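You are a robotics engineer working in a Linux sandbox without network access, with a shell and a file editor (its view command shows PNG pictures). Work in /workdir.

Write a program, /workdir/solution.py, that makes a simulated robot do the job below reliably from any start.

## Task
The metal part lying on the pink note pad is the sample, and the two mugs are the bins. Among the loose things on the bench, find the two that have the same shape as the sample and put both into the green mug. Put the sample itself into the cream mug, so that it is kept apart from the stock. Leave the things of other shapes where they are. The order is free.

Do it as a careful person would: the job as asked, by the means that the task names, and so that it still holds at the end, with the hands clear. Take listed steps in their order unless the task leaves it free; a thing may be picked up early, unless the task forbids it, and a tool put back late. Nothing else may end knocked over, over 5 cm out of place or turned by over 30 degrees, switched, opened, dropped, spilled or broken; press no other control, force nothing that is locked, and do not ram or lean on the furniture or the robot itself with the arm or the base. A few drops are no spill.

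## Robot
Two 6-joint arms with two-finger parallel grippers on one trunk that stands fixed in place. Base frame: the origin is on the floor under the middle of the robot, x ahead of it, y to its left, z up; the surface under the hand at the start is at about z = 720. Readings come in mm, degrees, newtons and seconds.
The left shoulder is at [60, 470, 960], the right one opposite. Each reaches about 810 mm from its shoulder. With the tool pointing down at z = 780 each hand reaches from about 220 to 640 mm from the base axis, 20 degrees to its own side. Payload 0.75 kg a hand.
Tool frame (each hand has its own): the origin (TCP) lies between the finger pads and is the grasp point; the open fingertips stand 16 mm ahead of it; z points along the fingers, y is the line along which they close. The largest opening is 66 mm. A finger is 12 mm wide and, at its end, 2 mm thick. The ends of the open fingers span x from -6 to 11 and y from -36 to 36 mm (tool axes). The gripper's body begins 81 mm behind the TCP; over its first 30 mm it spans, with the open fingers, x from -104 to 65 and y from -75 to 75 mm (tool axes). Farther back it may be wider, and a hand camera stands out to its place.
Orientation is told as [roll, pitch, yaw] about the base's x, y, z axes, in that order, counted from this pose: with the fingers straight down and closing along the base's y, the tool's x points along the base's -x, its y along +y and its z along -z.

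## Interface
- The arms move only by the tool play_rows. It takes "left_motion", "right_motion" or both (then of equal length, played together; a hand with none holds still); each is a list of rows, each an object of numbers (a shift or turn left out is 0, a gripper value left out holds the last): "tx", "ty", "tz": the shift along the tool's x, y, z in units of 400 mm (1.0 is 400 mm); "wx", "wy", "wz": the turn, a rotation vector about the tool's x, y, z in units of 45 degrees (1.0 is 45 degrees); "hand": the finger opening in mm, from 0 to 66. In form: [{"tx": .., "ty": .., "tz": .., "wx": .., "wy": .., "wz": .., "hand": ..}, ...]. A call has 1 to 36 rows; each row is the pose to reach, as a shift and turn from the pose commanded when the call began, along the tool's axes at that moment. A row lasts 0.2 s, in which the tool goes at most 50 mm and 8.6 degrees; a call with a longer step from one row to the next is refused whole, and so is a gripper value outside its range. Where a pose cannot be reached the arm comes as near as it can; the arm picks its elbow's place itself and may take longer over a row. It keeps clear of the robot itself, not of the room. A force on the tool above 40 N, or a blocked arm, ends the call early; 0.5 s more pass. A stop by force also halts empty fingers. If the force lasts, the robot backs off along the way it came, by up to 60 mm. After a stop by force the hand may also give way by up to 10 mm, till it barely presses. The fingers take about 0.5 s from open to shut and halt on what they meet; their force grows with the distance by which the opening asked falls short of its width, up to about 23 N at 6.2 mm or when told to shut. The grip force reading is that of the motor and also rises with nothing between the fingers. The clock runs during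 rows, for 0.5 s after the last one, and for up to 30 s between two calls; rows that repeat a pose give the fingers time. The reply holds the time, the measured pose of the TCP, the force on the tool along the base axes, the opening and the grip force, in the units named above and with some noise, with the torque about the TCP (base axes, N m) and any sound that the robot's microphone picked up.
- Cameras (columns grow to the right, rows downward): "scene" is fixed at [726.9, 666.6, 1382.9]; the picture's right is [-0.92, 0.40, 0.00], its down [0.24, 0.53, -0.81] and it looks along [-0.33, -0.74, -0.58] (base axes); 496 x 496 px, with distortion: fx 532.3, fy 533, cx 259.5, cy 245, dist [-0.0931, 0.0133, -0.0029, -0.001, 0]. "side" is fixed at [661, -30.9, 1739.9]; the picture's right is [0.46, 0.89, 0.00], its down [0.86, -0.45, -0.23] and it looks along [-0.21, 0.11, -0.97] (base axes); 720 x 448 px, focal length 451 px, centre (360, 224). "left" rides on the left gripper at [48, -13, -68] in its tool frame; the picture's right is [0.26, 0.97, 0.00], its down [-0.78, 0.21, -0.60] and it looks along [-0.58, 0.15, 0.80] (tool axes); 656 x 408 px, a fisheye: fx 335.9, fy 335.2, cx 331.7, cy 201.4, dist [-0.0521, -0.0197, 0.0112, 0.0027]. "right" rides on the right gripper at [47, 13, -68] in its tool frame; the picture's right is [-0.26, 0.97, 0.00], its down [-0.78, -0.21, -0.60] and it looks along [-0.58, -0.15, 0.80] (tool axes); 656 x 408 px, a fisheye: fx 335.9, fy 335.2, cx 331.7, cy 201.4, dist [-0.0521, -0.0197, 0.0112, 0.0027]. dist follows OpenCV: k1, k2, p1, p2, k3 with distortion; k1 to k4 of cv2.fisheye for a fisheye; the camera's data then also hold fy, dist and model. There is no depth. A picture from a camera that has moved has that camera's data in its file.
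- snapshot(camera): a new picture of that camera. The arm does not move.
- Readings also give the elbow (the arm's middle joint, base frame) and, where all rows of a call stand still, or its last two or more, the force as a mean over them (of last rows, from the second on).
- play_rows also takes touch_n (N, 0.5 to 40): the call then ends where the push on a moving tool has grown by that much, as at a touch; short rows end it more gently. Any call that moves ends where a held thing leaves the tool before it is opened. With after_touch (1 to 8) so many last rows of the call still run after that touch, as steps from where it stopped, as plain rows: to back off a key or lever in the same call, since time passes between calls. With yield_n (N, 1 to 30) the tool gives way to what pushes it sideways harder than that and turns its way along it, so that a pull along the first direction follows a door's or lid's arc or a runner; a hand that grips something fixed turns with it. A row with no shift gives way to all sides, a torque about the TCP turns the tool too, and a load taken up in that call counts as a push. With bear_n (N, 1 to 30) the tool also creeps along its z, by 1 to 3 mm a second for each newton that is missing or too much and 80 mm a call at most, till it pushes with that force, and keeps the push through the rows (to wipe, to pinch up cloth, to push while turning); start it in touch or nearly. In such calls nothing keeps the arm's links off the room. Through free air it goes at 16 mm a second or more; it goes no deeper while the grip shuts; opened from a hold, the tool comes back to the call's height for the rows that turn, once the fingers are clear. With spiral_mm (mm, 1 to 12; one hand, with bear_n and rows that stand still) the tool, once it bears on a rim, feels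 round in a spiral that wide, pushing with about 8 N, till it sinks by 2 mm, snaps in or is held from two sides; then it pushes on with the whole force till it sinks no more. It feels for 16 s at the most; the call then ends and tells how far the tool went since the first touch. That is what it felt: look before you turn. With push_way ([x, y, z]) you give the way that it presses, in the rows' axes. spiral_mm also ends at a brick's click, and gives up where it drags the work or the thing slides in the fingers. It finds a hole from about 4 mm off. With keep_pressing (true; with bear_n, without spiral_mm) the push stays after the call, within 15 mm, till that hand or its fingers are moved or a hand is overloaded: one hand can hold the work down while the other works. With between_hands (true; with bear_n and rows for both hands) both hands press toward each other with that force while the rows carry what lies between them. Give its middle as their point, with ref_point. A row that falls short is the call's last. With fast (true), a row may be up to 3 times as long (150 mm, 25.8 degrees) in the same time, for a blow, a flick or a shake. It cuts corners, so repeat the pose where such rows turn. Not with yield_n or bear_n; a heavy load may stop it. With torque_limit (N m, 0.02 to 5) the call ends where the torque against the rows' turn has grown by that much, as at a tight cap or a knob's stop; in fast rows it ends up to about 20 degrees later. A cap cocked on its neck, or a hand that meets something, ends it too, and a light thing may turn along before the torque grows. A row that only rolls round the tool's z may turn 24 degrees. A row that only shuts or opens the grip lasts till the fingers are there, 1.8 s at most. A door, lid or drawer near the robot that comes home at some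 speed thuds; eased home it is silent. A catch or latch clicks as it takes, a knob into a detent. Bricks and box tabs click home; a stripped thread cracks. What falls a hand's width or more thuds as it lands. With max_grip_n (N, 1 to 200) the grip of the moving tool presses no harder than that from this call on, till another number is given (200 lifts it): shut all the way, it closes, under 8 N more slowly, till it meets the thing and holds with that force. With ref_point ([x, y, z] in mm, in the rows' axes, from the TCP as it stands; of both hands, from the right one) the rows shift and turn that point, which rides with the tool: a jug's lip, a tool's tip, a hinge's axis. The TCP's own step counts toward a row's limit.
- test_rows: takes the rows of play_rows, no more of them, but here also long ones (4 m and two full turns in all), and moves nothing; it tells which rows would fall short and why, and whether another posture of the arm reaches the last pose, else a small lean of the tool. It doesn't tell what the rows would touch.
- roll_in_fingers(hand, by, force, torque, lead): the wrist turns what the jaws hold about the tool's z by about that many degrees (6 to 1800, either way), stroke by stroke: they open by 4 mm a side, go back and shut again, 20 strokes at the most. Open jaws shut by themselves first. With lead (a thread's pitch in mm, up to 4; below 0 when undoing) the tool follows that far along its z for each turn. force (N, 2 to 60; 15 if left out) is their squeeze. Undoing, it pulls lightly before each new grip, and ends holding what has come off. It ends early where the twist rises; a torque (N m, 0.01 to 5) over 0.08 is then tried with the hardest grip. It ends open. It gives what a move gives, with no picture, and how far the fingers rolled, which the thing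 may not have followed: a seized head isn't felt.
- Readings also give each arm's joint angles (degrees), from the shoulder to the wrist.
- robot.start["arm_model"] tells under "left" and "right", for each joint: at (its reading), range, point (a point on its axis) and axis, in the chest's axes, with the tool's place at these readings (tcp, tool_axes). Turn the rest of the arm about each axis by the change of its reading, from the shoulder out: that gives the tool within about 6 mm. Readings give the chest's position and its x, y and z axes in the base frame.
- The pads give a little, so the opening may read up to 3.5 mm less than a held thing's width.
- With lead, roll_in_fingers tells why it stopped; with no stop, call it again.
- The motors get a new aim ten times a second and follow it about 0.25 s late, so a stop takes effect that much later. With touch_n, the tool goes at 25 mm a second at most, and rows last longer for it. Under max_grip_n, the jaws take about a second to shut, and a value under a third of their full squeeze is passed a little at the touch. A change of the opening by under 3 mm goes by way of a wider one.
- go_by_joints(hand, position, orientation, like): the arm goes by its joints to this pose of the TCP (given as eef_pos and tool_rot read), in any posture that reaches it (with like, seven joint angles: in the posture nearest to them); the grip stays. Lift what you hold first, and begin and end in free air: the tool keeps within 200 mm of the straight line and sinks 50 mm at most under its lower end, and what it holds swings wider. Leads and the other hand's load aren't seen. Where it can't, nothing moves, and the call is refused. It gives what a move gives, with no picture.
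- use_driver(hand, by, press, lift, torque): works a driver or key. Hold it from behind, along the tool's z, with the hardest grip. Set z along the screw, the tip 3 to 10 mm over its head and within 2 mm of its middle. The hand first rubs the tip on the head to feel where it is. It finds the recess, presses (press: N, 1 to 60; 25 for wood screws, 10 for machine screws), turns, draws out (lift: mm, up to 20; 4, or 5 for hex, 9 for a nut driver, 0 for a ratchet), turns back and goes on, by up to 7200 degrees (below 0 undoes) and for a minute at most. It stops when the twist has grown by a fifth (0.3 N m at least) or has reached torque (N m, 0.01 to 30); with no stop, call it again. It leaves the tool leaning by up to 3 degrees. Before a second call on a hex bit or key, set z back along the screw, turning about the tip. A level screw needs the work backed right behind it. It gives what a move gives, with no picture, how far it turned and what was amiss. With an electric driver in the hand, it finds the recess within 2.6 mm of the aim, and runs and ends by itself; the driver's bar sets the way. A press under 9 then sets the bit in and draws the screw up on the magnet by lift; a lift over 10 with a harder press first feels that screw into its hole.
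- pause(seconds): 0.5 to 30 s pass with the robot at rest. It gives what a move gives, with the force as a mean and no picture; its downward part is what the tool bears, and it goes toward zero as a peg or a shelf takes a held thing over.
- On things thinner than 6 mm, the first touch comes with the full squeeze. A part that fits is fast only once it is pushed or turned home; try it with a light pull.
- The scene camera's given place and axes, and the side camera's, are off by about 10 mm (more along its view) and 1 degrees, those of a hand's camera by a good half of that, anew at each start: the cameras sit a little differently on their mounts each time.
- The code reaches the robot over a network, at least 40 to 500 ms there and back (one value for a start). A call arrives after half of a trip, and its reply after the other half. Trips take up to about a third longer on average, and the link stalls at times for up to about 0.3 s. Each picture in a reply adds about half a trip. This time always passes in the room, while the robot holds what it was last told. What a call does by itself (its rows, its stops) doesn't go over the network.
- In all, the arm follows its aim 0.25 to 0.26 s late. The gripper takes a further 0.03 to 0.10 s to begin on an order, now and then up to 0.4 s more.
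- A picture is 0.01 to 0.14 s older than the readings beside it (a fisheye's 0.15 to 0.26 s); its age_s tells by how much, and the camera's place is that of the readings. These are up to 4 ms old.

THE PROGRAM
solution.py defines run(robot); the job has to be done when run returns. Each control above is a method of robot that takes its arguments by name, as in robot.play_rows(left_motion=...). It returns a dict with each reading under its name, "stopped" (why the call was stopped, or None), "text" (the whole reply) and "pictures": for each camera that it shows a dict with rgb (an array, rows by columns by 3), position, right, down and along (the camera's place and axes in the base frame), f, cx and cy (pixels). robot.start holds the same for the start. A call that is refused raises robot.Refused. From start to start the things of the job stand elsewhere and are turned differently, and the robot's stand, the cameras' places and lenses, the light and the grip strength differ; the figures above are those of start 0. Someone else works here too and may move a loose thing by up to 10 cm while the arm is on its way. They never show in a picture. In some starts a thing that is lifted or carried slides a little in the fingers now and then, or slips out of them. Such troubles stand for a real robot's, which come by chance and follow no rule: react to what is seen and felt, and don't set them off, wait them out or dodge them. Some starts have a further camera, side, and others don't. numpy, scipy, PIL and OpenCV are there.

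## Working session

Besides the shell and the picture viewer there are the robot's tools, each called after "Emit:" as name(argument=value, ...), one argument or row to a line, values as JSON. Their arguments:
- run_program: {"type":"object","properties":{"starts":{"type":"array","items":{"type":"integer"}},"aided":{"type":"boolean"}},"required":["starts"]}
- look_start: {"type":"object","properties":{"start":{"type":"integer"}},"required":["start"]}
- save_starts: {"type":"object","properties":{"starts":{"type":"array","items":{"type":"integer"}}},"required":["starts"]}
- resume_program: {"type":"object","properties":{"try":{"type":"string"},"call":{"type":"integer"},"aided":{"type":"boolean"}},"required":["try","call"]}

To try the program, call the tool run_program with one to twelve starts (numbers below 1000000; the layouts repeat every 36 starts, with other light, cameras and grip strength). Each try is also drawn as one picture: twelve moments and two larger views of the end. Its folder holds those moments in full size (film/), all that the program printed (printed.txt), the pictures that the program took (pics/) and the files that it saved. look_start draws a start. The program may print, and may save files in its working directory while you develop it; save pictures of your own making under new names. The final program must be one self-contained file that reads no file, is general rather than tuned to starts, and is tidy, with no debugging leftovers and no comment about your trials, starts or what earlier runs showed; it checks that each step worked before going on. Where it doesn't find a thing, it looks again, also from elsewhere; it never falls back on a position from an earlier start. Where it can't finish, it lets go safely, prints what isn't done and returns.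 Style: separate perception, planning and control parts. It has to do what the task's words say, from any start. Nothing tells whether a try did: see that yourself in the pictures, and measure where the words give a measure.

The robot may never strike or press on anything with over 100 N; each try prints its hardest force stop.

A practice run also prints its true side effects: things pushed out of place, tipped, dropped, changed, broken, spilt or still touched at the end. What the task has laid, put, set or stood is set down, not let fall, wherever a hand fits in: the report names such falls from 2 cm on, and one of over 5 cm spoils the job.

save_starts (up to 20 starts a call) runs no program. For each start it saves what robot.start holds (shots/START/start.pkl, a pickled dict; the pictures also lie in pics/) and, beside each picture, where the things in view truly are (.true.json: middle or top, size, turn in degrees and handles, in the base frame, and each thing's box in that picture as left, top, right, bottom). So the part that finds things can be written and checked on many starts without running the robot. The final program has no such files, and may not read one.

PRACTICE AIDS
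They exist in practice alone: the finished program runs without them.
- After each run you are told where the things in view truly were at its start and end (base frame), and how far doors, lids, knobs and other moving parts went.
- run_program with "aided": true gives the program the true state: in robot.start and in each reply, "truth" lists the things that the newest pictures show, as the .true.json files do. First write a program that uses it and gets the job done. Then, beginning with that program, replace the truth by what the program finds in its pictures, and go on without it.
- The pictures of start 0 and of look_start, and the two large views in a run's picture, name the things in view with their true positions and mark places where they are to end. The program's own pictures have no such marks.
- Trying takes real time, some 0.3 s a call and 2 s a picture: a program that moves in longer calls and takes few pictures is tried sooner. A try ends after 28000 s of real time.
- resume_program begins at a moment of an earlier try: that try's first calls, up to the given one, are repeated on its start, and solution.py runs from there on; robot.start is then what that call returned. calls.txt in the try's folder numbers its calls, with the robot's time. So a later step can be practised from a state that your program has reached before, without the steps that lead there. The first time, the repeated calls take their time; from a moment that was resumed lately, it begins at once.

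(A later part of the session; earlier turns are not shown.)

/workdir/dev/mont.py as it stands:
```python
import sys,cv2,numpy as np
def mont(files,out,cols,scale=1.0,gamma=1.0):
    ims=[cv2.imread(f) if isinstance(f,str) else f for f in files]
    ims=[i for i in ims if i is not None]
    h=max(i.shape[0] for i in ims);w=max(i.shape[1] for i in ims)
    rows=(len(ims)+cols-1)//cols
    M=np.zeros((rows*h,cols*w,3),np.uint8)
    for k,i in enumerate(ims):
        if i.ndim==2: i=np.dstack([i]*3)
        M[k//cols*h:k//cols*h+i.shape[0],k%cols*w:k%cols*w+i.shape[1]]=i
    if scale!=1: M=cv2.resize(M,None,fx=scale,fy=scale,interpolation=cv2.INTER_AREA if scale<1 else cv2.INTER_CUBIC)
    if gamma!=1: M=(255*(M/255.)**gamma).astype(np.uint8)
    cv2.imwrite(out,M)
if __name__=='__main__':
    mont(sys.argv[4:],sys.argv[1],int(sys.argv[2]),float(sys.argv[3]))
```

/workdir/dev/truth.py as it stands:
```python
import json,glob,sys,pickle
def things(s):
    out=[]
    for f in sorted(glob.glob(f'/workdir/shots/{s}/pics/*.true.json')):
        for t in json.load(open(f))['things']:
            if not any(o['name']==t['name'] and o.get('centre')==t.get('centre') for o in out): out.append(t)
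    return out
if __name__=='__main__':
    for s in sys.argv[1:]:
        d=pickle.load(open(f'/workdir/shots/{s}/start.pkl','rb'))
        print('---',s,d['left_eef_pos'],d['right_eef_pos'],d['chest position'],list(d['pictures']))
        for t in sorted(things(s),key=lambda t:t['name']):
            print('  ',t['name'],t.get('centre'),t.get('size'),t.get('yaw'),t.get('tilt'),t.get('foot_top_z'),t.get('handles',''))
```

View /workdir/dev/m1.png

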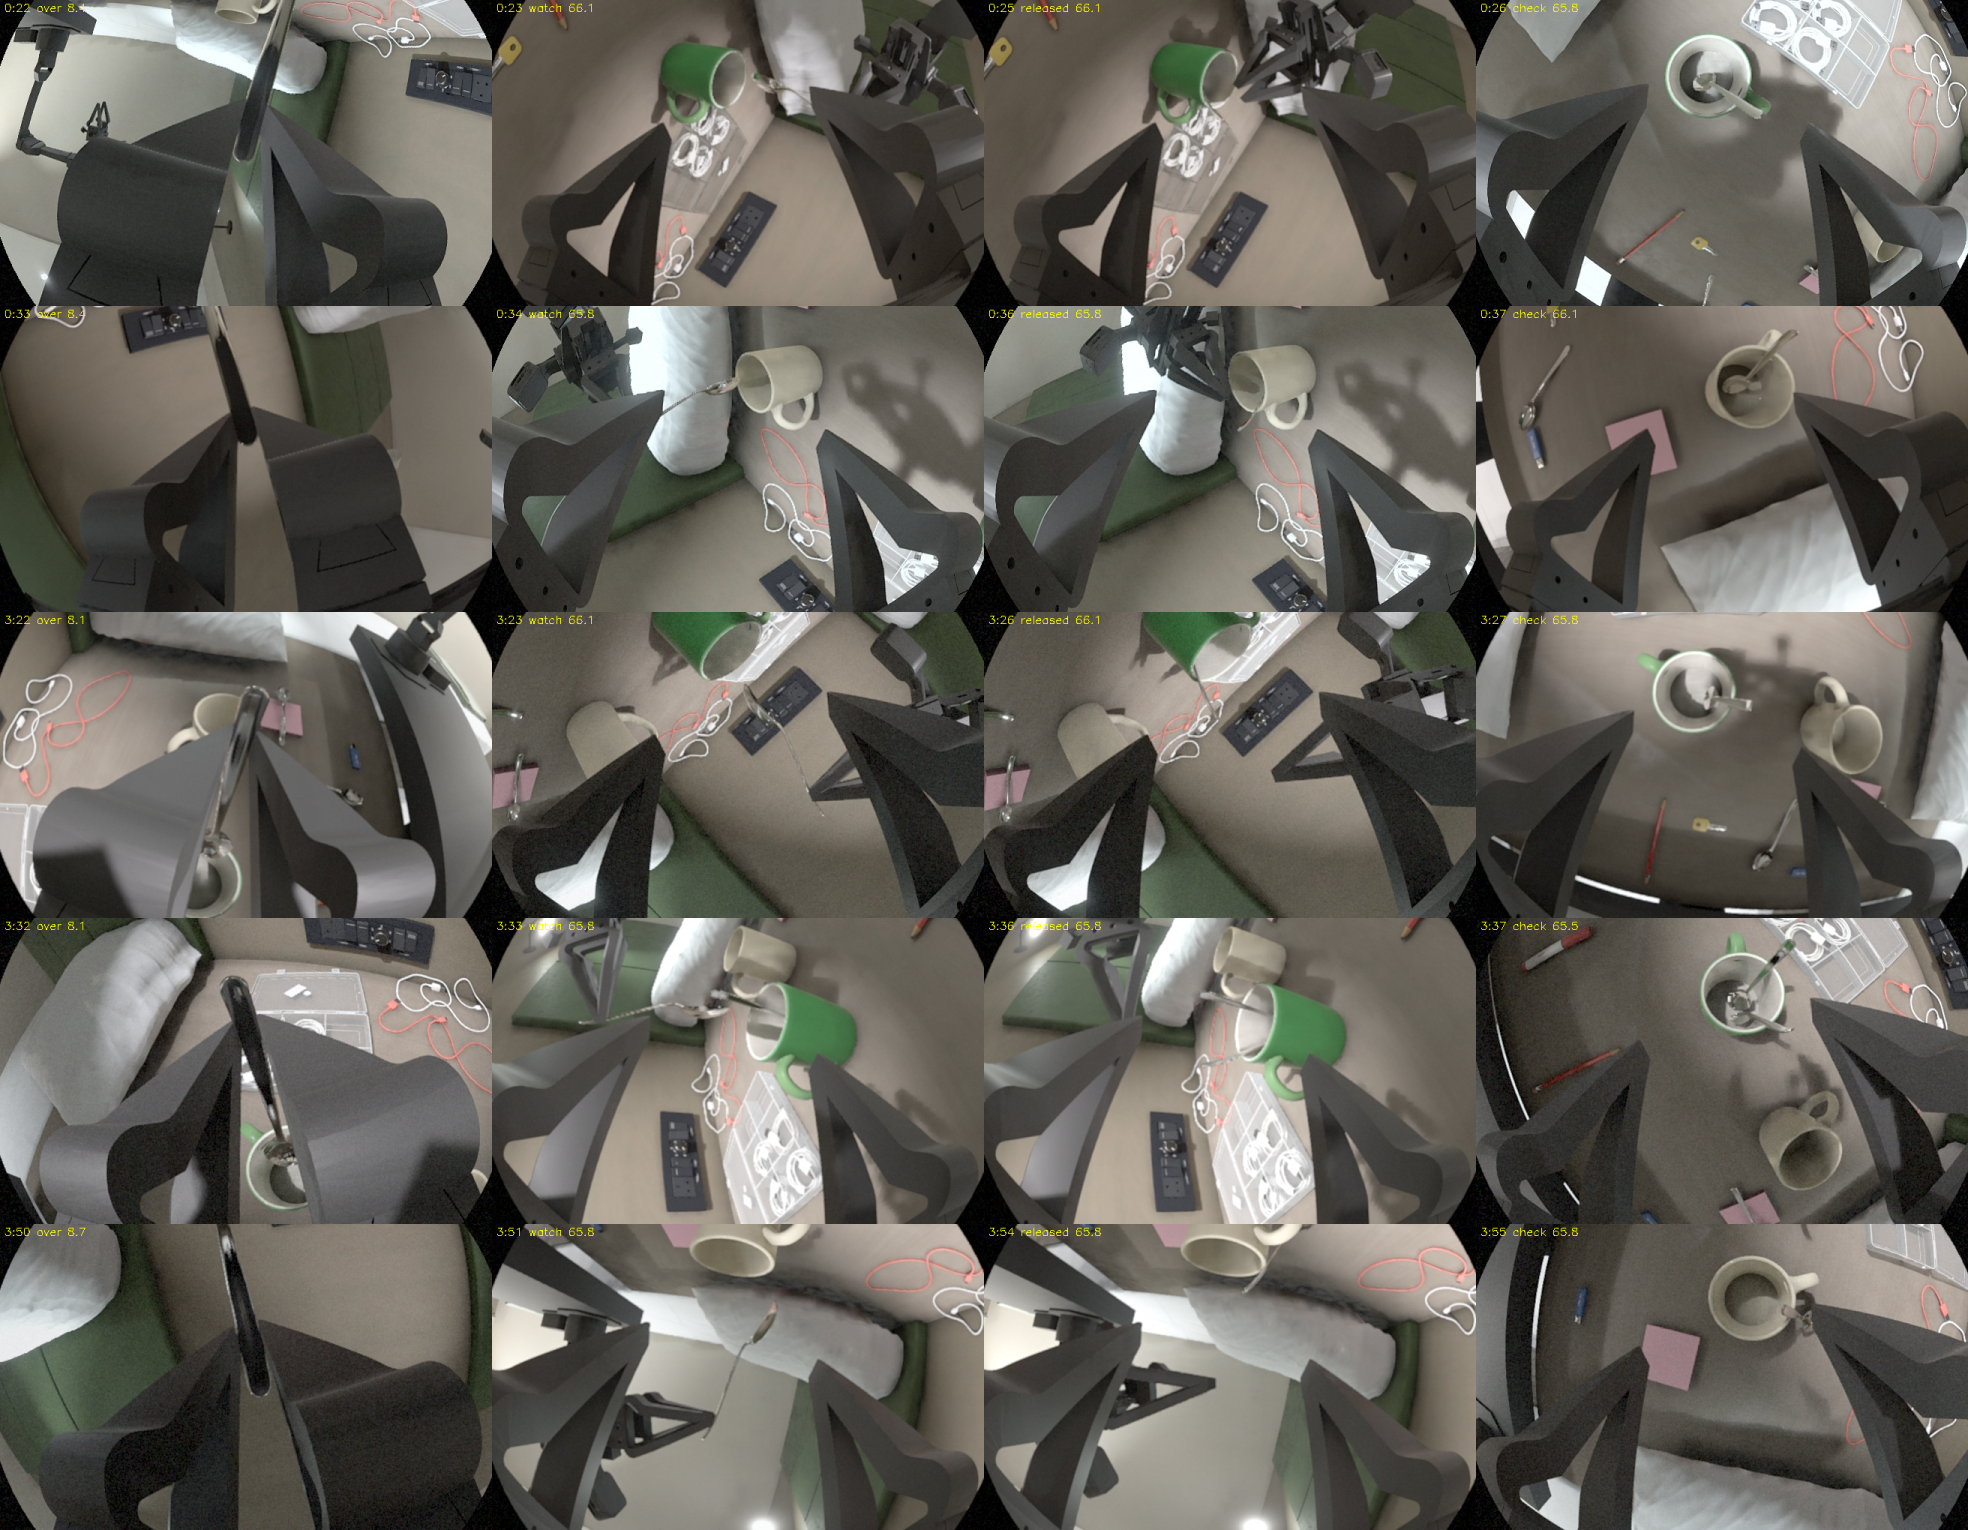

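```bash
cd /workdir/dev && python3 truth.py 2; python3 - <<'E'
from truth import things
import collections,numpy as np
D=collections.defaultdict(list)
for s in range(36):
    for t in things(s):
        if t.get('centre') and t.get('size'): D[t['name'],t['centre'][1]>0].append(t['centre']+t['size'])
for k,v in sorted(D.items()): print(k,len(v),np.min(v,0).round(),np.max(v,0).round())
E
python3 mont.py m1.png 3 1.2 ../shots/{2,4,9}/pics/*scene.png ../shots/{0,1,2}/pics/*side.png
```

```text
--- 2 [306.1, 179.4, 1122.7] [343.7, -83.6, 999.6] [0.1, 0.1, 960.0] ['scene', 'right', 'left', 'side']
   marker pen [300.0, 340.0, 729.0] [135.0, 20.0, 18.0] -10.0 0 [720.0, 738.0] 
   mug [438.0, 264.0, 767.0] [116.0, 78.0, 95.0] 81.0 0 [720.0, 815.0] [[446.0, 317.0, 775.0]]
   mug [537.0, -116.0, 767.0] [116.0, 78.0, 95.0] 45.0 0 [720.0, 815.0] [[574.0, -78.0, 775.0]]
   pencil [260.0, 150.0, 724.0] [172.0, 8.0, 8.0] -5.0 0 [720.0, 728.0] 
   room key [315.0, 70.0, 721.0] [50.0, 23.0, 2.0] -90.0 0 [720.0, 722.0] 
   sticky notes [395.0, -170.0, 725.0] [76.0, 76.0, 10.0] -90.0 0 [720.0, 730.0] 
   teaspoon [279.0, 206.0, 727.0] [140.0, 29.0, 14.0] 178.0 0 [720.0, 734.0] [[298.0, 205.0, 727.0]]
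   teaspoon [218.0, 79.0, 727.0] [140.0, 29.0, 14.0] 6.0 0 [720.0, 734.0] [[199.0, 77.0, 727.0]]
   teaspoon [395.0, -170.0, 736.0] [140.0, 29.0, 14.0] -90.0 1 [727.0, 744.0] [[395.0, -151.0, 735.0]]
   usb stick [245.0, -120.0, 724.0] [58.0, 18.0, 9.0] -90.0 0 [720.0, 729.0] 
('back left coiled white cable small plug', True) 1 [666. 258. 737.  11.   6.  28.] [666. 258. 737.  11.   6.  28.]
('coiled ivory cable small plug', True) 18 [618.   4. 732.  11.   6.  28.] [668. 204. 732.  11.   6.  28.]
('coiled ivory cable wide plug', True) 10 [658.  21. 735.  15.   8.  38.] [708. 171. 735.  15.   8.  38.]
('front left coiled white cable small plug', True) 16 [630. 111. 734.  11.   6.  28.] [680. 311. 734.  11.   6.  28.]
('front left coiled white cable wide plug', True) 18 [606.  89. 735.  15.   8.  38.] [656. 289. 735.  15.   8.  38.]
('marker pen', True) 36 [300. 190. 729. 135.  20.  18.] [450. 390. 729. 135.  20.  18.]
('mug', False) 34 [ 403. -192.  767.  116.   78.   95.] [700.  -2. 767. 116.  78.  95.]
('mug', True) 38 [430.  20. 767. 116.  78.  95.] [629. 321. 767. 116.  78.  95.]
('pencil', False) 1 [310.   0. 724. 172.   8.   8.] [310.   0. 724. 172.   8.   8.]
('pencil', True) 35 [260.  50. 724. 172.   8.   8.] [410. 200. 724. 172.   8.   8.]
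('room key', False) 3 [365. -80. 721.  50.  23.   2.] [415. -30. 721.  50.  23.   2.]
('room key', True) 33 [315.  20. 721.  50.  23.   2.] [465. 120. 721.  50.  23.   2.]
('sticky notes', False) 34 [ 395. -320.  725.   76.   76.   10.] [ 545. -120.  725.   76.   76.   10.]
('teaspoon', False) 63 [ 232. -320.  727.  140.   29.   14.] [545.  -6. 736. 140.  29.  14.]
('teaspoon', True) 45 [203.   2. 727. 140.  29.  14.] [490. 300. 727. 140.  29.  14.]
('usb stick', False) 36 [ 245. -270.  724.   58.   18.    9.] [395. -70. 724.  58.  18.   9.]
```

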